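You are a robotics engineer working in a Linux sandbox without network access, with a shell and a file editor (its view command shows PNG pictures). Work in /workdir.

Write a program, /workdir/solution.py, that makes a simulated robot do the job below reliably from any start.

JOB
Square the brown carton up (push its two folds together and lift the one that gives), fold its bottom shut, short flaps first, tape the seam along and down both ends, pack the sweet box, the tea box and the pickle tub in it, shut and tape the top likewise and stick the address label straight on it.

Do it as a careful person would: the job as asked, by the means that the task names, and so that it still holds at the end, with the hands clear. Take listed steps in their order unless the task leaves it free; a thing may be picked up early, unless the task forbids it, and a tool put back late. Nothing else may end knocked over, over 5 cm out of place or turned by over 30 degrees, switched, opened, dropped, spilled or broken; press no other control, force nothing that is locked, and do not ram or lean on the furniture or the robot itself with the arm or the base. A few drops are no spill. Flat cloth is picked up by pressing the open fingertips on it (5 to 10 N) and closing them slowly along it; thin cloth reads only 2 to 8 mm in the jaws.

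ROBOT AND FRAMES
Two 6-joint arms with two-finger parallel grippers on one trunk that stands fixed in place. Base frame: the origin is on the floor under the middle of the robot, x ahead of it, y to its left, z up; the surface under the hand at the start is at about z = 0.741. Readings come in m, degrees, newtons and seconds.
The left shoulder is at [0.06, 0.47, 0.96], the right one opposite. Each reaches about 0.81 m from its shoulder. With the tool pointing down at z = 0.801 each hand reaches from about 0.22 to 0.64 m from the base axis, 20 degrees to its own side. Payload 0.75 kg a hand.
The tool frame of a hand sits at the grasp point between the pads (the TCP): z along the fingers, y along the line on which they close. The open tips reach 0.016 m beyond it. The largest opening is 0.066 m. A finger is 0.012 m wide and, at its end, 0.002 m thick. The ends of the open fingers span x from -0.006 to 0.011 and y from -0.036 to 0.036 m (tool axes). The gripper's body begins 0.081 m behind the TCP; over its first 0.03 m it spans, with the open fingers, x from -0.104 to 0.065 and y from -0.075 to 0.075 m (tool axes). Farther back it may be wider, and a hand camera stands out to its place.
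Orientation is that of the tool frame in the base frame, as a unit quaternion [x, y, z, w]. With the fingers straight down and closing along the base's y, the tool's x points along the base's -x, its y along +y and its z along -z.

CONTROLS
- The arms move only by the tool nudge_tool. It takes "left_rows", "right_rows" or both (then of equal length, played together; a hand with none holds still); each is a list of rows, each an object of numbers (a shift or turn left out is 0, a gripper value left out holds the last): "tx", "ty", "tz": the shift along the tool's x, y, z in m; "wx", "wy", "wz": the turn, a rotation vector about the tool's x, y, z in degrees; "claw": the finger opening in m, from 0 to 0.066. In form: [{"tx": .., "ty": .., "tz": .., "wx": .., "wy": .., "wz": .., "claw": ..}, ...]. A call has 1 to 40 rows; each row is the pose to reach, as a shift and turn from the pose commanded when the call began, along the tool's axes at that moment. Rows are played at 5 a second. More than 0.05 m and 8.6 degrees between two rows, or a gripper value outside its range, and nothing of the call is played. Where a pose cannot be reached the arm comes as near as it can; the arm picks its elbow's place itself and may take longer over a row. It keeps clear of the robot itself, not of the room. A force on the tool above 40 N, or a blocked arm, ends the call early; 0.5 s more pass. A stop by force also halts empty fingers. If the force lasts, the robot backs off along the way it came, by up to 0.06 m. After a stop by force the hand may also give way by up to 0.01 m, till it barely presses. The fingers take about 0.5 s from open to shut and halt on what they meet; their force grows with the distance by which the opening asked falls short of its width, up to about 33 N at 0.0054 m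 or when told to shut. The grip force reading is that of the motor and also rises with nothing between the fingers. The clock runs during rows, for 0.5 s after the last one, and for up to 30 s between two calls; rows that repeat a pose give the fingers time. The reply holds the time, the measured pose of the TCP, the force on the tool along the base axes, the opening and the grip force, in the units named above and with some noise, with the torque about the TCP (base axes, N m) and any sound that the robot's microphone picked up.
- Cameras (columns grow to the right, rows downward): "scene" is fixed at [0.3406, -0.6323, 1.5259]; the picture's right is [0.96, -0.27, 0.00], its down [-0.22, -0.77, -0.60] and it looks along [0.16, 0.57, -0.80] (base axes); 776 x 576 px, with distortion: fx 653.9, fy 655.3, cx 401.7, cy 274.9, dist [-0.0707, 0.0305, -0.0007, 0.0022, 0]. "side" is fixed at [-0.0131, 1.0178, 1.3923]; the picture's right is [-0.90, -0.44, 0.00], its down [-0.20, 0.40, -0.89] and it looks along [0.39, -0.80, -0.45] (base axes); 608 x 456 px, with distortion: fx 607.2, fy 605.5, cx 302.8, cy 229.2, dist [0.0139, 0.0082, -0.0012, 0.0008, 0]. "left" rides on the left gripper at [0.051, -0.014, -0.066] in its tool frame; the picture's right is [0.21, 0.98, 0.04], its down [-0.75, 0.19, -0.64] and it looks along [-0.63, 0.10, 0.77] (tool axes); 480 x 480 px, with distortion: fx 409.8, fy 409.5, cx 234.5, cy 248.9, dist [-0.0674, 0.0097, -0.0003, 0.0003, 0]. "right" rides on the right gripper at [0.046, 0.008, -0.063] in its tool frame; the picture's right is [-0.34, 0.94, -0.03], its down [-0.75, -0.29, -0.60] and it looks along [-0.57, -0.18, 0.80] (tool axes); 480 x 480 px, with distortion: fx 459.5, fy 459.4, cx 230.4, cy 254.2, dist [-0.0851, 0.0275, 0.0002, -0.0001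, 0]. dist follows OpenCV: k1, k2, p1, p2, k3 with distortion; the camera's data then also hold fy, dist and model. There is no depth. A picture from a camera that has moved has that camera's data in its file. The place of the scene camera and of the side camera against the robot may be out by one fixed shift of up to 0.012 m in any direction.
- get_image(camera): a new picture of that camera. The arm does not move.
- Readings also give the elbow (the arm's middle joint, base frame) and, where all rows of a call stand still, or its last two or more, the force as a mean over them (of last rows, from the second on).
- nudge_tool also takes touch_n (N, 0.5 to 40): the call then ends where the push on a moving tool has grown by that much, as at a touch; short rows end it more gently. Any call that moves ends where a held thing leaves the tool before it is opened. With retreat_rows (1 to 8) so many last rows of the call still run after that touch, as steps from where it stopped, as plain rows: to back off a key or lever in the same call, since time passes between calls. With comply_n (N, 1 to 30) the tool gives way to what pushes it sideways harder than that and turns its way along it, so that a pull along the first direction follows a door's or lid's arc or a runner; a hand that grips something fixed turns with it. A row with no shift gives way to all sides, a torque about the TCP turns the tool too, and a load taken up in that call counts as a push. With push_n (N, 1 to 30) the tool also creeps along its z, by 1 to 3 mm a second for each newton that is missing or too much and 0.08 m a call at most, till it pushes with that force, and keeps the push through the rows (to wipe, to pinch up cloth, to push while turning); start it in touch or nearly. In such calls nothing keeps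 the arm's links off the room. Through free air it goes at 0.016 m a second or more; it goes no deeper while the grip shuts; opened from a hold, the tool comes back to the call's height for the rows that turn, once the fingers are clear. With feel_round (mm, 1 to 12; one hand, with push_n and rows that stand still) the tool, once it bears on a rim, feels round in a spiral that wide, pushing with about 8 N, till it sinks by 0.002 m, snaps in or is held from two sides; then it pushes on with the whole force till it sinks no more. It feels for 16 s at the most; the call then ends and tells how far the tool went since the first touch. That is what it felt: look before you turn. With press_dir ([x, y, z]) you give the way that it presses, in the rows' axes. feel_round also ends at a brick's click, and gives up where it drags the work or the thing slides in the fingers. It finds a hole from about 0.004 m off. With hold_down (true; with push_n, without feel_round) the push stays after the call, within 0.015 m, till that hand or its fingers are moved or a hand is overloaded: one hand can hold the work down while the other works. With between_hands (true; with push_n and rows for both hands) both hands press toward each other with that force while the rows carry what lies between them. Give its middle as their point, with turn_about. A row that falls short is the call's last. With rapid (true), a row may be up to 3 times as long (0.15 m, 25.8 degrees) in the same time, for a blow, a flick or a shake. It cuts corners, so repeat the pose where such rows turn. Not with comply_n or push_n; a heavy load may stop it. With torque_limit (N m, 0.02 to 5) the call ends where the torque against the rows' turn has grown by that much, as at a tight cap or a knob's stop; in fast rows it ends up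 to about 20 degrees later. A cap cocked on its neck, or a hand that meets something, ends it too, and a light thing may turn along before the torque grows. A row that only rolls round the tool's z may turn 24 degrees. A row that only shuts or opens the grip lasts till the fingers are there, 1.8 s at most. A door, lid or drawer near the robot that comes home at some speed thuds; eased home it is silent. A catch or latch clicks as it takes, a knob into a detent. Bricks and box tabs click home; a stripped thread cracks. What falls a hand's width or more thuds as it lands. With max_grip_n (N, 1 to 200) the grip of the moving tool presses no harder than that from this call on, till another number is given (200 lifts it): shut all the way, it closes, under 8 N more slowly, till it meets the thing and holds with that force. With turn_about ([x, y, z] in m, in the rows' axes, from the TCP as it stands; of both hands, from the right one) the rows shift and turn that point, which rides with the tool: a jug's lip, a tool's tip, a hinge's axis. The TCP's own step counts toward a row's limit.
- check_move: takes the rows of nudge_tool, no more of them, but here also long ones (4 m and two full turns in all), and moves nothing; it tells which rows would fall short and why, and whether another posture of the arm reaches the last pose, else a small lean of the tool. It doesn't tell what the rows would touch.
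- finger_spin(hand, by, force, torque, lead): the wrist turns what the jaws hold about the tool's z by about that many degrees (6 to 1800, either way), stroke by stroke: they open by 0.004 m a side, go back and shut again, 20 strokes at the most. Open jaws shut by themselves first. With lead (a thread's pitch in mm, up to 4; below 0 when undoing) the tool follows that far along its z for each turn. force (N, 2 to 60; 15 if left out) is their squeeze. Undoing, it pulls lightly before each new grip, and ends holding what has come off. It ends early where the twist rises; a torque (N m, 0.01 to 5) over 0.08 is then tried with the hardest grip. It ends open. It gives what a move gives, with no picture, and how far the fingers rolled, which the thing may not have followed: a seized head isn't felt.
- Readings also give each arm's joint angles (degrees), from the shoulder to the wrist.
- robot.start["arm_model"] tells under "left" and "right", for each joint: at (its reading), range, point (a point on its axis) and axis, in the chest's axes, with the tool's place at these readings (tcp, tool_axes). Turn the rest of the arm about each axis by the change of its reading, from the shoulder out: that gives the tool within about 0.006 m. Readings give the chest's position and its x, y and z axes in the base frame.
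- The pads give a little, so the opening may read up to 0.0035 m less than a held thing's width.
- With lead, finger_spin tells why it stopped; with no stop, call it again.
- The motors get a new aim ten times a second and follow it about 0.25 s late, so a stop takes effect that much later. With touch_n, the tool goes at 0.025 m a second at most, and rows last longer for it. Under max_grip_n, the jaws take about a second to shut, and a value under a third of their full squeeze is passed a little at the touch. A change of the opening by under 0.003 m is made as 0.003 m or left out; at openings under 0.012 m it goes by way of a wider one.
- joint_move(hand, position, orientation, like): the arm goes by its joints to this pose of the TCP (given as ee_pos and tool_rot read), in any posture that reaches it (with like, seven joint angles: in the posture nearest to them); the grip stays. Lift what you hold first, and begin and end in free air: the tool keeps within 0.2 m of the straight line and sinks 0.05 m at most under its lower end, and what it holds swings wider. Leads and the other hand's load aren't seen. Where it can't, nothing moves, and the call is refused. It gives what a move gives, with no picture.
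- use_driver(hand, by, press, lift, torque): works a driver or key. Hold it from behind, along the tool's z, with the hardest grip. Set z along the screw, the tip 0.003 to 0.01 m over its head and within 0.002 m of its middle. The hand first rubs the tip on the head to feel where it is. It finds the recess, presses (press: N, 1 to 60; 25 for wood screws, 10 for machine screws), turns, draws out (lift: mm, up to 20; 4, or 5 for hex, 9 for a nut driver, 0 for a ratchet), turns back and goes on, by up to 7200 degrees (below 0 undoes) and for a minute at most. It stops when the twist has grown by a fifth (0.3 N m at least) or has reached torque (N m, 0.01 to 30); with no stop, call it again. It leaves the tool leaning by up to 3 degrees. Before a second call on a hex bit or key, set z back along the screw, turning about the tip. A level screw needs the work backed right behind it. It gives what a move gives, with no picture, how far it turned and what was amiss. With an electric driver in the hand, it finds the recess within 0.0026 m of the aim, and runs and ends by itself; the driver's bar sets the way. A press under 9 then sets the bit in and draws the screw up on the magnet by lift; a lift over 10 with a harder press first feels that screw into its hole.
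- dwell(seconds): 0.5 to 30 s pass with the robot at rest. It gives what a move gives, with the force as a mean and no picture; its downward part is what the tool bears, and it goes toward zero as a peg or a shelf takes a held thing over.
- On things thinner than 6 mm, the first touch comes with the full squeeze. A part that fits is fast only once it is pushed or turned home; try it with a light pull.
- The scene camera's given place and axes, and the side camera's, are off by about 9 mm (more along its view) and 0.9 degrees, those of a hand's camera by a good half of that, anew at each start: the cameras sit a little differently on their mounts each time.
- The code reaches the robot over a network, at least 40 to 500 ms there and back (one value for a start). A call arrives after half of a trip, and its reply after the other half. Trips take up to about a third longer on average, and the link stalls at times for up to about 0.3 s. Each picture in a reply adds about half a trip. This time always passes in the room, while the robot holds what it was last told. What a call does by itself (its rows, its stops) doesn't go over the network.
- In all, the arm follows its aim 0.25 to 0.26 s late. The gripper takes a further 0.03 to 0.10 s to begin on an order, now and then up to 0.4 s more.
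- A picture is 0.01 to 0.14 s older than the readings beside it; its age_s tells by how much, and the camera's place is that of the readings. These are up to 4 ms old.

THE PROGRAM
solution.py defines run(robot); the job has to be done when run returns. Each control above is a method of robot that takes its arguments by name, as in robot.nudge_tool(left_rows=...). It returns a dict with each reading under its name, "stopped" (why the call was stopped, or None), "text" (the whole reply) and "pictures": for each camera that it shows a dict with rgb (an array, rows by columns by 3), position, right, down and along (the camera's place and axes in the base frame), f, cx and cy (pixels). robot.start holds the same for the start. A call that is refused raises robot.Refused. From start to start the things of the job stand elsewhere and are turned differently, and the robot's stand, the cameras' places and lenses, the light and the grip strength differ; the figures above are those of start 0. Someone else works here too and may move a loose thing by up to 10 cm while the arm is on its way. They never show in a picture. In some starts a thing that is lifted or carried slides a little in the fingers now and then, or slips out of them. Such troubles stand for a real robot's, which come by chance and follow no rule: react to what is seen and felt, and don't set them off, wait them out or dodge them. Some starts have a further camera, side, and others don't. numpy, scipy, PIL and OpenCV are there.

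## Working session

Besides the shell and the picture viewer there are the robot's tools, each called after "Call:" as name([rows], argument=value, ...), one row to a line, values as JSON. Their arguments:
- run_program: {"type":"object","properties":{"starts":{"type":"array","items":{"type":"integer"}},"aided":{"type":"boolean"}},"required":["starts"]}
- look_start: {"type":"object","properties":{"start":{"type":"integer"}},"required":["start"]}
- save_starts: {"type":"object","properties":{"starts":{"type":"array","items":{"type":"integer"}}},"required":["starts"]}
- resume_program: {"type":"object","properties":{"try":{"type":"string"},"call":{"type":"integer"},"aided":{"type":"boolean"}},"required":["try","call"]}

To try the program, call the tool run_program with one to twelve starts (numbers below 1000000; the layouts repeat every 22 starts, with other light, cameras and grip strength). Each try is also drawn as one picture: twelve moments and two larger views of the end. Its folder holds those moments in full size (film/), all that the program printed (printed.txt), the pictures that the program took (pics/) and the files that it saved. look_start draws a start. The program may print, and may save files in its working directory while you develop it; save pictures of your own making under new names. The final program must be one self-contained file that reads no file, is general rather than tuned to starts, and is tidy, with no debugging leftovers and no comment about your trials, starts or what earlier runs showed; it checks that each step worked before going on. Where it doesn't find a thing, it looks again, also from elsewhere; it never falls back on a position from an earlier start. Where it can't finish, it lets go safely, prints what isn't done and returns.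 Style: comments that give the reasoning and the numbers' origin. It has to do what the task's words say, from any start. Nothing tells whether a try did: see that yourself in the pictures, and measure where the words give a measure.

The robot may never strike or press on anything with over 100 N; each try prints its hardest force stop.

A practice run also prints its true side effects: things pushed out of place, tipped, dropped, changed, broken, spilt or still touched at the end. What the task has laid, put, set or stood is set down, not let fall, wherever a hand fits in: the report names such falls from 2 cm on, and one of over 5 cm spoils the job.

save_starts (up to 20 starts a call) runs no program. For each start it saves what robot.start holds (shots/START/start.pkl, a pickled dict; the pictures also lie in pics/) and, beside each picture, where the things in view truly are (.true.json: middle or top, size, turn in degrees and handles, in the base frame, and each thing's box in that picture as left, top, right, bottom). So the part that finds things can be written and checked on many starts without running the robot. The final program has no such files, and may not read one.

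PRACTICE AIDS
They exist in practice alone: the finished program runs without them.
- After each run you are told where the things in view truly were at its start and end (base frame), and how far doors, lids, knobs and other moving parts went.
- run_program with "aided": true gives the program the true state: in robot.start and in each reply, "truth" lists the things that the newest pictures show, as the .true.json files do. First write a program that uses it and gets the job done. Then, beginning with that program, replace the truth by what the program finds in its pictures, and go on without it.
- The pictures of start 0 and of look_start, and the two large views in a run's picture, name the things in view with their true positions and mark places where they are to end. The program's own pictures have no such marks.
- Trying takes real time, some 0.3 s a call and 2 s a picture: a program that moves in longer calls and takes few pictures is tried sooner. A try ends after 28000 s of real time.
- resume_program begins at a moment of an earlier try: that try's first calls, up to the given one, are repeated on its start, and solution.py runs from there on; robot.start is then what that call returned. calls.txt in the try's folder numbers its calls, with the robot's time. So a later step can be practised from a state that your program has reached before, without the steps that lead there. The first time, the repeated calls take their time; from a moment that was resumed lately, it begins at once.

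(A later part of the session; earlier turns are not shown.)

```bash
cd /workdir && wc -l src/*.py && cat src/h_job.py
```

```text
   304 src/a_geom.py
   330 src/b_arm.py
   122 src/bot1.py
   177 src/c_things.py
    16 src/cal0.py
   304 src/d_sight.py
   129 src/dbg.py
   354 src/e_find.py
   432 src/f_moves.py
   127 src/g_plan.py
   751 src/h_job.py
    43 src/kin.py
  3089 total


# ======================================================================== the job

class Job:
    def __init__(self, robot):
        self.body = Body(robot)
        self.bench = Bench(self.body)
        self.plan = Plan(self.bench)
        self.left, self.right = self.body.arms
        self.gun_shift = Pose()         # how far the robot has moved the tape gun from where it lay
        self.folding = True             # whether the upper short flaps may have been bent
        self.tacked = False             # whether tape holds the upper flaps down
        self.slip = np.zeros(3)         # how far the gun's roller has slid in the hand, in the gun's axes
        self.label_manner = None        # how the hand has taken the label

    def steps(self):
        """What is to be done, in order."""
        sweets, tea, tub = self.bench.goods
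        return [('finding the things', self.bench.survey), ('planning where to work', self.prepare), ('making room', self.clear),
                ('opening the carton', self.open_carton), ('squaring it up', self.square), ('setting it in place', self.set_in_place),
                ('shutting the bottom', self.shut), ('taping the bottom', self.tape),
                ('turning the carton over', self.turn_over), ('spreading its top flaps', self.splay),
                ('packing the sweet box', lambda: self.pack(sweets, 1)), ('packing the tea box', lambda: self.pack(tea, -1)),
                ('packing the pickle tub', lambda: self.pack(tub, 0)), ('setting it in place', self.set_in_place),
                ('shutting the top', self.shut), ('taping the top', self.tape), ('sticking the label on', self.stick_label)]

    def work(self):
        undone = [name for name, _ in itertools.dropwhile(lambda step: self.accomplish(*step), self.steps())]
        if self.bench.gun.pose and not self.accomplish('tidying up', self.tidy_up):
            undone.append('tidying up')
        print('Not done: ' + ', '.join(undone) if undone else 'The carton is packed, taped and labelled.')

    def accomplish(self, name, step):
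        """Whether the step gets done. If it fails, for whatever reason, it is begun anew from the state that it has left."""
        for attempt in range(4):
            try:
                if attempt and self.bench.carton:
                    self.look_again()
                step()
                return True
            except Exception as trouble:
                print(f'Trouble with {name}: {trouble}')
                self.let_go()
        return False

    def let_go(self):
        """Draw both hands out of the work, put back what they carry and park them."""
        arms = sorted(self.body.arms, key=lambda arm: bool(arm.holding))
        for arm in arms[::-1]:
            if not arm.idle:
                self.withdraw(arm)
        for arm in arms:
            with suppress(Failed):
                if arm.holding and arm.holding.home:
                    self.put_back(arm)
                self.body.park(arm)

    def look_again(self):
        """Find the carton in whatever shape it may have by now."""
        bench, arms, carton = self.bench, self.body.arms, self.bench.carton
        if not carton.stands:
            if bench.watch(arms, .03, corners=(2, 40)).corner < GIVEN:
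                bench.carton.corner = FLAT.corner
        elif self.tacked:
            bench.watch(arms, .03)
        else:
            short = np.arange(4, 85, 16) if self.folding else ()
            flaps = {key: [min(carton.flaps[key], DOWN - SPRING), *angles]
                     for key, angles in zip(carton.upper_flaps[::-1], [np.arange(-44, 53, 16)] * 2 + [short] * 2)}
            bench.watch(arms, .03, corners=(90, 90) if carton.upper == TOP else (12, 96), flaps=flaps)

    def prepare(self):
        self.persist(self.bench.gun, self.right, self.ready_gun)
        self.plan.make()

    def approach(self, thing, move):
        """Go to the second pose of the move that `move()` gives for the thing's place. Gives the move's poses.

        Someone may move the thing while the hand is on its way, so it looks from both poses.
        """
        bench, body, stayed = self.bench, self.body, False
        for _ in range(5):
            before, arm = thing.pose, getattr(self, move().hand)
            way, = body.begin(move())
            sure = bench.confirm(thing, bench.sight.picture(arm)) or stayed
            if sure and norm(thing.pose.p - before.p) < .012:
                way = [thing.pose @ before.inv() @ pose for pose in way]
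                body.move(arm, way[1], step=.018)
                if sure := stayed or bench.lies_still(thing, bench.sight.picture(arm)):
                    return way
                body.move(arm, way[0])
            if not sure:
                bench.seek(thing, arm)
            stayed = not sure and norm(thing.pose.p - before.p) < .012
        raise Failed(f'the {thing.name} is not where it seems to be')

    def grasp(self, arm, thing, hold, width, **options):
        """Go the last of the way to the hold and shut the jaws, which should then stand that wide."""
        body = self.body
        body.settle(arm)
        with suppress(Stopped):
            body.move(arm, hold, step=.012)
        if norm(arm.pose.p - hold.p) > .009:
            raise Missed(f'the fingers came down on the {thing.name}')
        body.settle(arm)
        if abs(body.grip(arm, 0., **options) - width) > .2 * width:
            raise Missed(f'the jaws missed the {thing.name}')
        arm.carry(thing)

    def set_down(self, arm, low):
        """Lower what the hand holds till it bears at the hand's pose `low`, and let go."""
        body = self.body
        body.move(arm, lifted(low, .012), step=.014)
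        body.settle(arm)
        with suppress(Stopped):
            body.move(arm, lifted(low, -.002), step=.005)
        if arm.pose.p[2] > low.p[2] + .015:
            raise Failed(f'the {arm.holding.name} has caught on something')
        arm.carry(False)
        body.grip(arm, min(arm.width + .02, OPEN), max_grip_n=200)

    def put_back(self, arm):
        thing = arm.holding
        pose, (over, low, *away) = thing.home
        self.body.begin(Move(arm.hand, arm.width, [(0, [over, low])], touches=['table'], least=-.01))
        self.set_down(arm, low)
        self.bench.enter(thing, pose)
        self.body.move(arm, away)
        thing.home, arm.idle = None, True

    def withdraw(self, arm):
        """Draw the hand back and up as far as the arm can. Unless it carries something, it opens a little first."""
        arm.idle = True
        with suppress(Failed):
            self.body.move(arm, arm.pose)
            if not arm.holding:
                self.body.grip(arm, min(arm.width + .025, OPEN), max_grip_n=200)
        for back, up in ((.03, 0), (.015, .05)):
            with suppress(Failed):
                self.body.move(arm, lifted(arm.aim.back(back), up), step=.012)

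    def regain(self, thing, arm, trouble):
        """The hand has missed the thing or lost it. It backs off and looks for it."""
        print(f'{trouble}; trying again')
        self.withdraw(arm)
        self.bench.seek(thing, arm)

    def persist(self, thing, arm, action):
        for _ in range(3):
            try:
                return action()
            except Missed as trouble:
                self.regain(thing, arm, trouble)
        return action()

    # -------------------------------------------------------------------- the goods

    def take(self, good, arm, dip):
        body = self.body
        above, over, hold = self.approach(good, lambda: taking(good, good.pose, arm.hand, dip, LEANS))
        self.grasp(arm, good, hold, good.size[1], max_grip_n=GENTLE)
        good.size[:2] *= (arm.width + .001) / good.size[1]
        good.home = good.pose, (over, hold, over, above)
        arm.carry(good, good.boxes(good_hold(good, dip).inv()))
        del body.things[good.name]
        body.move(arm, [over, above])

    def put_aside(self, good, arm, suits):
        """Move the good to a free spot that suits; False if this arm cannot."""
        bench, body = self.bench, self.body
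        others = body.solids(without=['table', good.name])
        room = np.minimum(np.minimum(self.plan.keep_out.distance(bench.places + .03 * UP), others.distance(bench.places)), .085)
        places = bench.places[np.argsort(.05 * np.linalg.norm(bench.places - good.pose.p, axis=1) - room)]
        spots = [placed(p, azimuth(p - shoulder('left')) + turn) for p in places for turn in (0, 35, -35, 70)]
        spots = [spot for spot in spots if others.distance(skin_of(good.boxes(spot))).min() > .028
                 and (bench.table.inv() @ skin_of(good.boxes(spot)))[:, 0].min() > .01]
        for dip in filter(lambda dip: self.body.can(taking(good, good.pose, arm.hand, dip, LEANS)), TAKING_DIPS):
            for spot in filter(lambda spot: suits(good, spot) and self.body.can(taking(good, spot, arm.hand, dip)), spots):
                try:
                    self.take(good, arm, dip)
                    (above, over, low), = body.begin(taking(good, spot, arm.hand, dip))
                    body.move(arm, over)
                    self.set_down(arm, low)
                    bench.enter(good, spot)
                    body.move(arm, [over, above])
                    arm.idle = True
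                except Missed as trouble:
                    self.regain(good, arm, trouble)
                return True
        return False

    def clear(self):
        """Put the goods where they are out of the way and the left hand can take them for packing."""
        def in_reach(good, pose):
            return self.body.can(taking(good, pose, 'left', TAKING_DIPS[1]))

        for _ in range(10):
            waiting = [good for good in self.bench.goods if not self.plan.at_hand(good, good.pose)]
            if not (any(self.put_aside(good, self.left, self.plan.at_hand) for good in waiting)
                    or any(self.put_aside(good, self.right, in_reach) for good in waiting if not in_reach(good, good.pose))):
                return

    def pack(self, good, place):
        self.persist(good, self.left, lambda: self.put_in(good, place))

    def put_in(self, good, place):
        body, bench, arm, lid = self.body, self.bench, self.left, self.bench.carton.lid
        if bench.carton.covers(good.pose.p):
            return
        dip = body.choose(packing(lid, good, place), alone=True)[2]
        self.take(good, arm, dip)
        (high, over, low), _ = body.begin(packing(lid, good, place, [dip]))
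        body.move(arm, over, step=.018)
        self.set_down(arm, low)
        good.pose = low @ good_hold(good, dip).inv()
        body.move(arm, [low.back(.025), over, high], step=.015)
        if not bench.packed(good):
            raise Missed(f'the {good.name} is not to be seen in the carton')

    # -------------------------------------------------------------------- squaring up

    def drag(self):
        body, bench, flat = self.body, self.bench, self.bench.carton
        ways = {arm: body.begin(dragging(flat, self.plan.flat, arm.hand))[0] for arm in body.arms}
        body.move_both({arm: [way[1], arm.pressing(way[1], -10 * UP)] for arm, way in ways.items()}, step=.012)
        body.move_both({arm: [arm.pressing(b, 3 * unit(b.p - a.p + 1e-6) - 10 * UP) for a, b in zip(way[1:-2], way[2:-1])]
                        for arm, way in ways.items()}, step=.012)
        body.move_both({arm: way[-2:] for arm, way in ways.items()})
        bench.enter_carton(flat.at(sliding(flat, self.plan.flat)[-1]))
        bench.watch([self.right], .03, corners=(2, 40) if flat.corner > GIVEN else None)

    def squeeze(self, higher):
        """Push the folds together and lift the right one.

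        It gives only if the push passes between the two layers; 4 mm above or below, it clamps them
        shut. So the right hand first feels for the table, and takes its height from there.
        """
        body, left, right, flat = self.body, self.left, self.right, self.bench.carton
        along = flat.pose.R[:, 0]
        (_, before, *arc), tip = body.begin(popping(flat))
        (_, stop), = body.begin(stopping(flat))
        ground = lifted(before, self.bench.height - min((before @ corner)[2] for corner in (FRONT_TIP, REAR_TIP)))
        body.move_both({left: [lifted(stop, .008)], right: [lifted(ground, .008)]})
        body.settle(left, right)
        body.move_both({left: [left.pressing(stop, -10 * UP)], right: [right.pressing(ground, -8 * UP)]}, step=.008)
        higher += np.clip(right.pose.p[2] - ground.p[2], -.004, .005)
        body.move(right, lifted(before, higher))
        pushes = [push * unit(flat.edge(0) - pose @ tip) for pose, (_, push) in zip(arc, GIVING)]
        with suppress(Stopped):
            body.creep(right, lifted(arc[0], higher).shifted(-.01 * along), 4)
            body.move_both({right: [right.pressing(lifted(pose, higher), push, tip) for pose, push in zip(arc, pushes)],
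                            left: [left.pressing(stop, -.6 * level(push) - 10 * UP) for push in pushes]}, step=.007)
        body.move_both({right: [right.pose, right.pose.shifted(.05 * along - .02 * UP)], left: [left.pose] * 2}, step=.01)
        body.move_both({right: [right.aim.shifted(.02 * along + .06 * UP)], left: [left.aim.shifted(.06 * UP - .015 * along)]})
        left.idle = right.idle = True

    def open_carton(self):
        """Drag the carton to where it can be squeezed, and squeeze it till it gives. If it slides off meanwhile, it is dragged back."""
        def handy(flat):
            if flat.corner > GIVEN:
                return any(self.body.can(lifting(flat, self.plan.bend)) for lifting in (raising, rearing))
            return lies_at(flat, self.plan.flat)

        for higher in (0, .002, -.002, .004, 0):
            for _ in range(2):
                if not handy(self.bench.carton):
                    self.drag()
            if self.bench.carton.corner > GIVEN:
                return
            self.squeeze(higher)
            self.look_again()
        raise Failed('the carton does not give')

    def grip_card(self, arm):
        if self.body.grip(arm, 0.) < .0015:
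            raise Failed('the carton is not in the jaws')

    def rear(self):
        """The lower finger lifts the fold while the jaws close. They squeeze the tube flat, but it opens again when they let go."""
        body, right, spot = self.body, self.right, self.plan.bend
        (_, before, take, pinch, *way, low, away), = body.begin(rearing(self.bench.carton, spot))
        body.move(right, [before, take], step=.015)
        body.play({right: [take.toward(pinch, t) for t in np.linspace(0, 1, 8)]}, {right: np.linspace(.036, .014, 8)})
< truncated lines 299-474 >
...:
            raise Failed('the left hand does not hold the far long flap down')

        way, = body.begin(near_long(lid, rests[3]))
        self.fold(right, way[1:], [closing_force(lid, -EY, f, out, rests[3]) for f, out in long_fold(rests[3])], hold, 14)
        body.move(right, right.pressing(way[-1], -14 * UP))

        # The left hand, tilted so that its free finger clears the near flap's edge, opens across the seam and holds both flaps.
        toward = np.sign(hold.R[:, 1] @ lid.R[:, 1])
        stages = [(0, 5), (0, 10)] + [(w, 10) for w in np.linspace(.012, .048, 6)] + [(.048, 10), (.048, 5), (.048, 0), (.048, 0)]
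        rows = []
        for k, (opening, tilt) in enumerate(stages):
            tip = FRONT_TIP + EY * toward * opening / 2
            pose = with_tip(hold @ FRONT_TIP, rot(lid.R[:, 0], -tilt) @ hold.R, tip)
            rows.append(left.pressing(pose, -14 * UP, tip) if k < 9 else left.pressing(pose, -22 * UP, FRONT_TIP))
        try:
            body.play({left: rows}, {left: [opening for opening, _ in stages]})
        except Stopped:
            if left.width < .044:
                raise
            body.move(left, left.pressing(left.pose, -22 * UP, FRONT_TIP), rest=3)
        body.move(right, [right.pose, right.pose.back(.08)])
        self.check_hold()

    def hold_down(self, move):
        (_, hold), = self.body.begin(move, .015)
        self.body.move(self.left, [hold, self.left.pressing(hold, -18 * UP)], step=.01)

    def span(self):
        self.hold_down(spanning(self.bench.carton.lid))
        self.check_hold()

    def check_hold(self):
        lid, _ = self.watch_flaps([self.right], DOWN, DOWN, DOWN, DOWN)
        tips = np.array([lid.inv() @ self.left.pose @ (FRONT_TIP + EY * side * self.left.width / 2) for side in (-1, 1)])
        if tips[:, 1].min() > -.004 or tips[:, 1].max() < .004 or np.abs(tips[:, 2]).max() > .012:
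            raise Failed('the left hand does not hold both long flaps down')

    # -------------------------------------------------------------------- taping

    def shift_gun(self, change):
        """Slide the gun to a pose that is given in its own axes."""
        body, gun, right = self.body, self.bench.gun, self.right
        way, = body.begin(shifting_gun(gun.pose, gun.pose @ change))
        self.grasp(right, gun, way[1], HANDLE)
        body.move(right, way[2:-1], step=.008, turn=4)
        right.carry(False)
        body.grip(right, .048)
        self.bench.enter(gun, gun.pose @ change)
        self.gun_shift = self.gun_shift @ change
        body.move(right, way[-1])
        self.bench.seek(gun, right)

    def ready_gun(self):
        """Where the wrist cannot turn to the handle's heading, or the trunk is in the way, the gun is first turned a little."""
        gun, others = self.bench.gun, self.body.solids(without=['table', 'tape gun'])
        changes = sorted(itertools.product((0, .02, -.02, .04), (0, .02, -.02, .04, -.04), range(-50, 51, 5)), key=lambda c: norm(c * np.array([600, 600, 1])))

        def handy(pose, play):
            return all(self.body.can(taking_gun(pose @ placed((0, 0, 0), turn))) for turn in np.arange(-play, play + 1, 2))

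        def suits(change):
            points = skin_of(gun.boxes(gun.pose @ change))
            return others.distance(points).min() > .01 and handy(gun.pose @ change, 6)

        for _ in range(3):
            if handy(gun.pose, 2):
                return
            self.bench.seek(gun, self.right)
            for change in filter(suits, (placed((x, y, 0), turn) for x, y, turn in changes)):
                if self.body.can(shifting_gun(gun.pose, gun.pose @ change)):
                    self.shift_gun(change)
                    break

    def take_gun(self):
        body, gun, right = self.body, self.bench.gun, self.right
        self.ready_gun()
        above, before, hold, over = self.approach(gun, lambda: taking_gun(gun.pose))
        self.grasp(right, gun, hold, HANDLE)
        gun.home = gun.home or (gun.pose, (over, hold, before, above))
        right.carry(gun, gun.boxes(GUN_HOLD.inv()), (4., GUN_HOLD.inv() @ [.02, 0, .029]))
        del body.things[gun.name]
        body.move(right, over, step=.015)

    def tidy_up(self):
        """The gun goes back as near to where it lay as the hand can bring it."""
        def restore():
            changes = (Pose().toward(self.gun_shift.inv(), share) for share in np.linspace(1, .2, 9))
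            for change in itertools.islice((c for c in changes if self.body.can(shifting_gun(gun.pose, gun.pose @ c))), 1):
                self.shift_gun(change)

        gun = self.bench.gun
        if norm(self.gun_shift.p) > .025 or self.gun_shift.angle_to(Pose()) > 18:
            self.bench.seek(gun, self.right)
            self.persist(gun, self.right, restore)
        for arm in self.body.arms:
            self.body.park(arm)

    def roller(self):
        """Where the roller is, in the lid's axes."""
        return self.bench.carton.lid.inv() @ self.right.pose @ GUN_HOLD.inv() @ (ROLLER + self.slip)

    def roll(self, *stations, step=.007):
        """Each station is the roller's x and z over the seam, the gun's slope, and the push along x and z. Gives where the roller is."""
        right, lid, roller = self.right, self.bench.carton.lid, GUN_HOLD.inv() @ ROLLER
        self.body.move(right, [right.pressing(rolling(lid, x, z, slope) @ Pose(-self.slip @ GUN_HOLD.R), lid.R @ [fx, 0, fz], roller)
                               for x, z, slope, fx, fz in stations], step=step, turn=4)
        if norm(self.roller()[::2] - stations[-1][:2]) > .03 + .0015 * norm(stations[-1][3:]):
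            raise Failed('the tape gun has caught on something')
        return self.roller()

    def aim_gun(self):
        """The gun may have slid in the jaws on its way. The left hand's camera looks along the seam and shows where the roller is."""
        self.slip = np.zeros(3)
        expected = self.roll((*HOVER, 88, 0, 0), step=.012) + HANG
        seen = self.bench.find_roller(self.bench.sight.picture(self.left), expected)
        if seen is not None:
            # The gun points down, with its z to the right. Two millimetres may be the camera's error.
            _, beside, above = seen - expected - np.clip(seen - expected, -.002, .002)
            self.slip = np.array([-above, 0, -beside])
        self.roll((WALL + .016, HOVER[1], 85, 0, 0), step=.012)

    def begin_strip(self, far):
        """Up the far wall and along a third of the seam.

        The tape takes hold under about 10 N. Unrolling it takes about 4 N and, on bare card, is heard as a rip.
        """
        body, roll = self.body, self.roll
        roll((WALL + .018, -TAIL - .006, far, 0, 0), (WALL + .012, -TAIL - .004, far, 0, 0), step=.012)
        body.settle(self.right)
        # The roller rises as it comes in: rolled back over its own start, the tape would snap.
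        roll((WALL, -TAIL, far, -11, 1), step=.005)
        roll((WALL, -.03, far, -11, 2), (WALL, -.008, far, -11, 3), step=.01)
        # The roller has to be clear of the edge before it goes on, or it would push the carton along.
        over = ROOF + .007
        over += max(ROOF + .003 - roll((WALL, .002, far, -5, 4), (WALL - .002, over, 90, -2, 4))[2], 0)
        body.heard = ''
        roll((WALL - .002, over, 90, -2, 4), (END - .008, over, 85, -4, 2), (END - .016, ROOF, 85, -4, -7), (.04, ROOF, 85, -4, -8))
        roll((.04, ROOF, 85, 0, -10))
        if not (self.tacked or body.heard.endswith('rip')):
            raise Failed('the tape does not run along the seam')

    def end_strip(self, near):
        """On along the seam and down the near wall; there the gun is tilted so that its blade cuts."""
        body, roll = self.body, self.roll
        roll((.03, ROOF, 85, -4, -8), (-.07, ROOF, 60, -4, -8), (.008 - END, ROOF, 38, -4, -8))
        # Again the roller has to be clear of the edge, but only just: drawn far out, the tape tears.
        over, flat = WALL + .002, near - 5
        over += np.clip(roll((-WALL, ROOF, 30, -4, -1), (-over, .006, flat, -3, -1))[0] + WALL + .003, -.004, .02)
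        deep = roll((-over, .006, flat, -3, -1), (-over, -.003, flat, 0, -4), (-WALL, -.006, flat, 10, -3), (-WALL, -.016, flat, 10, -1), step=.005)[0] + WALL
        # The push turns the gun in the jaws. Then the roller seems to be in the wall, and it is lower than it seems.
        low = np.clip(deep, .003, .014) - TAIL
        roll((-WALL, low, near, 10, -1), step=.008)
        body.heard = ''
        for higher, slope in ((0, 46), (0, 54), (.002, 60), (.009, 54), (.011, 64), (.016, 70)):
            roll((-WALL, low + higher, slope, 10, -1))
            if body.heard.endswith('snap'):
                roll((-WALL - .03, low + higher, slope, 0, 0), (-WALL - .045, -.02, 50, 0, 0), step=.012)
                return
        raise Failed('the tape is not cut')

    def lift_off(self, arm, distance=.07):
        self.body.move(arm, [arm.pose, arm.pose.back(distance)], step=.015)
        arm.idle = True

    def lay_strip(self):
        """Fetch the gun, run it over the seam and put it back; False if the strip was broken off.

        Each strip starts from a fresh grip, as the gun creeps in the jaws.
        """
        body, left, right, whole = self.body, self.left, self.right, False
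        if left.idle:
            self.span()
        self.take_gun()
        lid = self.bench.carton.lid
        try:
            _, far, near = body.begin(taping(lid, self.bench.gun), .02, alone=True)
            self.aim_gun()
            self.begin_strip(far)
            # That much tape holds the flaps. The left hand makes way and holds the carton from the side.
            self.tacked = True
            self.lift_off(left)
            self.hold_down(steadying(lid))
            self.end_strip(near)
            whole = True
        except Failed as trouble:
            if not right.holding:
                raise
            print(trouble)
            outward = lid.R[:, 0] * np.sign(self.roller()[0])
            with suppress(OutOfReach, Stopped):
                body.move(right, [right.pose, right.pose.shifted(.025 * outward + .01 * UP)], step=.01)
                body.move(right, lifted(right.aim, .04), step=.01)
        if self.tacked:
            self.lift_off(left)
            body.park(left)
        self.put_back(right)
        return whole

    def tape(self):
        """If the strip is not seen to be whole, another one is laid over it."""
        bench, strips = self.bench, 0
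        for _ in range(4):
            strips += self.persist(bench.gun, self.right, self.lay_strip)
            bench.watch([self.right])
            if self.tacked and bench.taped():
                return
            if self.tacked and strips == 3:
                print('Three strips have been laid, yet the pictures do not show tape everywhere.')
                return
        raise Failed('the tape does not cover the seam and both ends')

    # -------------------------------------------------------------------- turning over

    def turn_over(self):
        body, bench, goal = self.body, self.bench, standing(self.plan.fill, upper=TOP)
        if bench.carton.upper == TOP:
            return
        plans = {arm: body.begin(turning(bench.carton, goal, arm.hand)) for arm in body.arms}
        body.move_both({arm: [way[1].shifted(-.006 * inward[0])] for arm, (way, inward) in plans.items()})
        body.settle(*body.arms)
        squeezing = {arm: [arm.pressing(pose, 10 * n) for pose, n in zip(way[1:], inward)] for arm, (way, inward) in plans.items()}
        body.move_both({arm: way[:1] for arm, way in squeezing.items()}, step=.004)
        body.move_both({arm: way[1:-1] for arm, way in squeezing.items()}, step=.012)
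        body.move_both({arm: way[-1:] for arm, way in squeezing.items()}, step=.005)
        body.move_both({arm: [arm.pose, way[-1]] for arm, (way, _) in plans.items()}, step=.008)
        self.folding = self.tacked = False
        bench.enter_carton(goal)
        bench.watch(body.arms)

    def splay(self):
        """Bend both long flaps outward, each against the other, so that the gripper fits in."""
        body, lid = self.body, self.bench.carton.lid
        for _ in range(3):
            ways = {arm: body.begin(splaying(lid, arm.hand))[0] for arm in body.arms}
            body.move_both({arm: way[1:2] for arm, way in ways.items()})
            body.move_both({arm: [arm.pressing(pose, folding_force(lid, EY * SIDE[arm.hand], min(f, 0), .058)) for pose, f in zip(way[1:], SPLAY)]
                            for arm, way in ways.items()}, step=.008)
            body.move_both({arm: [arm.pose, lifted(arm.pose, .09)] for arm in body.arms}, step=.012)
            lid, rests = self.watch_flaps(body.arms, 0, 0, [-45, 0], [-45, 0])
            if max(rests[2:]) < -25:
                return
        raise Failed('the long flaps do not stay spread')

    # -------------------------------------------------------------------- the label

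    def press_label(self, x):
        (_, press), = self.body.begin(pressing_lid(self.bench.carton.lid, 'right', x, LABEL_SIDE, .03, (75, 68, 60, 52, 44)), .015)
        self.body.move(self.right, [press, self.right.pressing(press, -10 * UP)], step=.008, rest=2)

    def take_label(self):
        body, left, label = self.body, self.left, self.bench.label
        self.bench.seek(label, left)
        (_, pinch, peeled), *manner = body.begin(taking_label(label, self.bench.carton.lid, body.can), .02)
        body.settle(left)
        body.move(left, pinch, step=.008)
        body.settle(left)
        body.grip(left, 0.)
        self.label_manner = manner
        left.carry(label, [Box(pinch.inv() @ label.pose, (-.057, .057), (-.038, .038), label.size[2] + np.array([-.03, .005]))])
        body.move(left, peeled, step=.006)
        body.move(left, lifted(peeled, .04), step=.012)

    def lay_label(self):
        """The right hand holds the label's far end down while the left draws its lower finger off the glue."""
        body, left, lid = self.body, self.left, self.bench.carton.lid
        (_, *way, off, away), = body.begin(laying_label(lid, *self.label_manner), .015)
        body.settle(left)
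        body.move(left, way, step=.006)
        left.carry(False)
        self.press_label(.03)
        body.move(left, lifted(way[-1], .006), claw=.012, rest=3)
        body.move(left, off, step=.005)
        body.move(left, away, step=.012)
        body.park(left)
        self.lift_off(self.right, .03)

    def stick_label(self):
        if not self.label_manner:
            self.take_label()
        if self.left.holding:
            self.lay_label()
        for x in (0, -.033):
            self.press_label(x)
            self.lift_off(self.right, .03)
        if not self.bench.labelled():
            self.label_manner = None
            raise Failed('the label is not to be seen on the lid')


def run(robot):
    Job(robot).work()
```

```bash
cd /workdir && sed -n 297,476p src/h_job.py
```

```text
            self.open_carton()
            body.park(self.left)
            if not body.can(raising(bench.carton, spot)):
                self.rear()
        corner = bench.carton.corner if bench.carton.stands else OPENED
        if corner > SQUARISH and bench.carton.flaps[LEFT, BOTTOM] > CREASED:
            return
        way, hold = body.begin(raising(bench.carton, spot, corner))
        body.move(right, way[1:3])
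        self.grip_card(right)
        body.move(right, way[3:11], rest=3)
        body.move(right, way[11], step=.008)
        bench.enter_carton(bent(spot, corner))
        if corner < SQUARISH and not any(self.bend(hold) for _ in range(3)):
            raise Failed('the tube does not stay open')
        if not any(self.crease() for _ in range(3)):
            raise Failed('the first short flap does not stay in')
        body.grip(right, .03)
        body.move(right, lifted(right.aim.back(.03), .012))
        bench.watch(body.arms, corners=(80, 96), flaps={(LEFT, BOTTOM): (50, 34, 18)})

    def bend(self, hold):
        body, bench, left, right, spot = self.body, self.bench, self.left, self.right, self.plan.bend
        first = bench.enter_carton(bent(spot, bench.carton.corner))
        body.move(right, first.flap(BACK, BOTTOM) @ hold, step=.012)
        _, manner = body.begin(bending(spot, first.corner))
        for corners, gap in ((np.linspace(first.corner, OVERBENT, 12), 0), (np.linspace(150, 75, 6), .025)):
            tubes = [bent(spot, corner) for corner in corners]
            body.move_both({left: [pushing_wall(tube, *manner, gap) for tube in tubes],
                            right: [tube.flap(BACK, BOTTOM) @ hold for tube in tubes]}, step=.015)
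        body.move(left, left.aim.back(.04))
        # The tube has turned in the jaws, so they let it settle on the table and take it anew.
        tube = bench.enter_carton(bent(lifted(spot, -.006), 84))
        body.move(right, lifted(tube.flap(BACK, BOTTOM) @ hold, -.003))
        body.grip(right, .024)
        tube = bench.watch([left], .03, corners=(12, 92))
        body.move(right, tube.flap(BACK, BOTTOM) @ hold, step=.008)
        self.grip_card(right)
        return tube.corner > SQUARISH

    def crease(self):
        body, bench, left, right, tube = self.body, self.bench, self.left, self.right, self.bench.carton
        square, hold = tube.at(tube.wall(BACK) @ Carton(Pose(), 90.).wall(BACK).inv(), 90.), right.aim
        lid = placed(square.lid.p, azimuth(square.pose.R[:, 0]))
        way, = body.begin(creasing(lid))
        body.settle(left)
        self.fold(left, way[1:], [.8 * folding_force(lid, -EX, f, .058) for f in FOLD], hold, 0)
        body.move_both({left: [way[-1].shifted(lid.R @ [-.07, 0, .07])], right: [hold]})
        bench.enter_carton(square)
        return bench.watch([left], corners=(80, 96), flaps={(LEFT, BOTTOM): (50, 34, 18, 0)}).flaps[LEFT, BOTTOM] > CREASED

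    def set_in_place(self):
        body, bench, carton = self.body, self.bench, self.bench.carton
        if carton.upper == BOTTOM:
            goal, arm, walls, lift = standing(self.plan.bottom, carton.corner), self.right, (FRONT, BACK), .014
        else:
            goal, arm, walls, lift = standing(self.plan.top, upper=TOP), self.left, (LEFT,), 0
        way, = body.begin(carrying(carton, goal, arm.hand, walls, lift))
        body.move(arm, way[1], step=.015)
        self.grip_card(arm)
        body.move(arm, way[2:5], step=.015, turn=6)
        body.grip(arm, .03)
        body.move(arm, way[5])
        bench.enter_carton(carton.at(goal.pose))

    # -------------------------------------------------------------------- shutting

    def note_flaps(self, *angles):
        """Note the angles of the upper flaps: near and far short, far and near long."""
        carton = self.bench.carton
        carton.flaps.update(zip(carton.upper_flaps, angles))
        self.bench.enter_carton(carton)

    def watch_flaps(self, arms, *angles):
        """Look at the standing carton. Gives its lid and the angles of its upper flaps.

        Each angle is given as a number where it is known, and else as a list of those that are likely.
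        """
        self.note_flaps(*(np.ravel(angle)[0] for angle in angles))
        keys = self.bench.carton.upper_flaps
        unsure = {key: angle for key, angle in zip(keys, angles) if np.ndim(angle)}
        carton = self.bench.watch(arms, corners=(80, 96) if unsure and self.bench.carton.upper == BOTTOM else (90, 90), flaps=unsure)
        return carton.lid, [carton.flaps[key] for key in keys]

    def fold(self, arm, way, forces, hold, down, tip=TIP):
        """One hand folds a flap while the other, at `hold`, presses the carton down and takes up the sideways push."""
        other = self.body.other(arm)
        self.body.move_both({arm: [arm.pressing(pose, force, tip) for pose, force in zip(way, forces)],
                             other: [other.pressing(hold, -down * UP - .75 * level(force)) for force in forces]}, step=.008)

    def sink(self, arm, height):
        """Press springy flaps harder or less hard, till the hand stands at that height."""
        for _ in range(4):
            if abs(arm.pose.p[2] - height) > .004:
                self.body.move(arm, lifted(arm.aim, np.clip(height - arm.pose.p[2], -.01, .01)), step=.005, rest=2)

    def shut(self):
        """Short flaps first. The flaps spring back, so one hand always holds down what has been folded.

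        If the hands have had to let go, a long flap that has been folded still leans in so far that it keeps the short ones down.
        """
        near, *others = (self.bench.carton.flaps[key] for key in self.bench.carton.upper_flaps)
        lid, rests = self.watch_flaps(self.body.arms, [near, near - 15, near + 15], *([angle] for angle in others))
        self.folding = True
        if rests[2] < 35:
            self.shut_short(lid, rests)
            lid, rests = self.watch_flaps([self.left], DOWN, DOWN, [rests[2]], [rests[3]])
            rests[2] = self.wring(lid, rests[2])
        if rests[3] < 35:
            self.shut_long(lid, rests)
        else:
            self.span()

    def shut_short(self, lid, rests):
        body, left, right = self.body, self.left, self.right
        far, near = body.begin(far_short(lid))[0], body.begin(near_short(lid))[0]
        pushes = [closing_force(lid, -EX, f, .052, rests[0]) for f in FOLD]
        pulls = [closing_force(lid, EX, f, .065, rests[1]) for f in FOLD[:-1]]
        tip, beyond = outer_tip(far[1].R, lid.R[:, 0]), .006 * lid.R[:, 0]
        if rests[0] < CREASED:
            # Two new creases are bent against each other; one alone would slide the carton along on its taped bottom.
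            body.move(right, [far[1].shifted(2 * beyond), far[1].shifted(beyond)], step=.015)
            body.settle(left, right)
            body.move_both({left: [left.pressing(pose, push) for pose, push in zip(near[1:-1], pushes)],
                            right: [right.pressing(pose, pull, tip) for pose, pull in zip(far[1:-1], pulls)]}, step=.008)
            body.move(left, left.pressing(near[-1], -14 * UP), step=.008)
        else:
            stop = far[1].shifted(lid.R @ [.002, 0, -.036])
            body.move(right, [far[1].shifted(2 * beyond), stop.shifted(beyond)], step=.015)
            body.settle(left, right)
            self.fold(left, near[1:], pushes, stop, 0)
            body.move_both({left: [left.pressing(near[-1], -14 * UP)] * 2, right: [stop.shifted(beyond), far[1].shifted(beyond)]}, step=.012)
            self.fold(right, far[1:-1], pulls, near[-1], 14, tip)
        body.move(right, [right.pressing(lifted(far[-1], .003), -5 * UP), right.pressing(far[-1], -8 * UP)], step=.005)
        # A centimetre deep: any higher and the long flap jams on the short ones, much deeper and it meets the hand.
        self.sink(right, far[-1].p[2] - .008)
        body.move_both({left: [lifted(near[-1], .015), near[-1].shifted(lid.R @ [-.09, 0, .03])],
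                        right: [right.pressing(right.aim, -5 * UP)] * 2})
        self.sink(right, far[-1].p[2] - .01)

    def wring(self, lid, rest):
        body, left = self.body, self.left
        way, = body.begin(wringing(lid, rest), .015)
        body.move(left, way[1], step=.015)
        body.settle(left)
        body.grip(left, 0.)
        body.move(left, way[2:-1], step=.01)
        body.grip(left, .024)
        body.move(left, way[-1])
        self.note_flaps(DOWN, DOWN, wrung(rest))
        return wrung(rest)

    def shut_long(self, lid, rests):
        body, left, right = self.body, self.left, self.right
        rest = min(rests[2], 35)
        way, = body.begin(far_long(lid, rest), .015)
        hold = way[-1]
        self.fold(left, way[1:], [closing_force(lid, EY, f, out, max(rests[2], 20)) for f, out in long_fold(rest)], right.aim, 1)
        body.move(left, left.pressing(hold, -14 * UP))
        if not right.idle:
            body.move(right, [right.pose, right.pose.back(.12)])
        lid, rests = self.watch_flaps([right], DOWN, DOWN, DOWN, [rests[3]])
        _, y, z = lid.inv() @ left.pose @ FRONT_TIP
        if not .01 < y < .04 or abs(z) > .012:
            raise Failed('the left hand does not hold the far long flap down')

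        way, = body.begin(near_long(lid, rests[3]))
        self.fold(right, way[1:], [closing_force(lid, -EY, f, out, rests[3]) for f, out in long_fold(rests[3])], hold, 14)
        body.move(right, right.pressing(way[-1], -14 * UP))

        # The left hand, tilted so that its free finger clears the near flap's edge, opens across the seam and holds both flaps.
        toward = np.sign(hold.R[:, 1] @ lid.R[:, 1])
        stages = [(0, 5), (0, 10)] + [(w, 10) for w in np.linspace(.012, .048, 6)] + [(.048, 10), (.048, 5), (.048, 0), (.048, 0)]
        rows = []
        for k, (opening, tilt) in enumerate(stages):
            tip = FRONT_TIP + EY * toward * opening / 2
            pose = with_tip(hold @ FRONT_TIP, rot(lid.R[:, 0], -tilt) @ hold.R, tip)
            rows.append(left.pressing(pose, -14 * UP, tip) if k < 9 else left.pressing(pose, -22 * UP, FRONT_TIP))
        try:
            body.play({left: rows}, {left: [opening for opening, _ in stages]})
```

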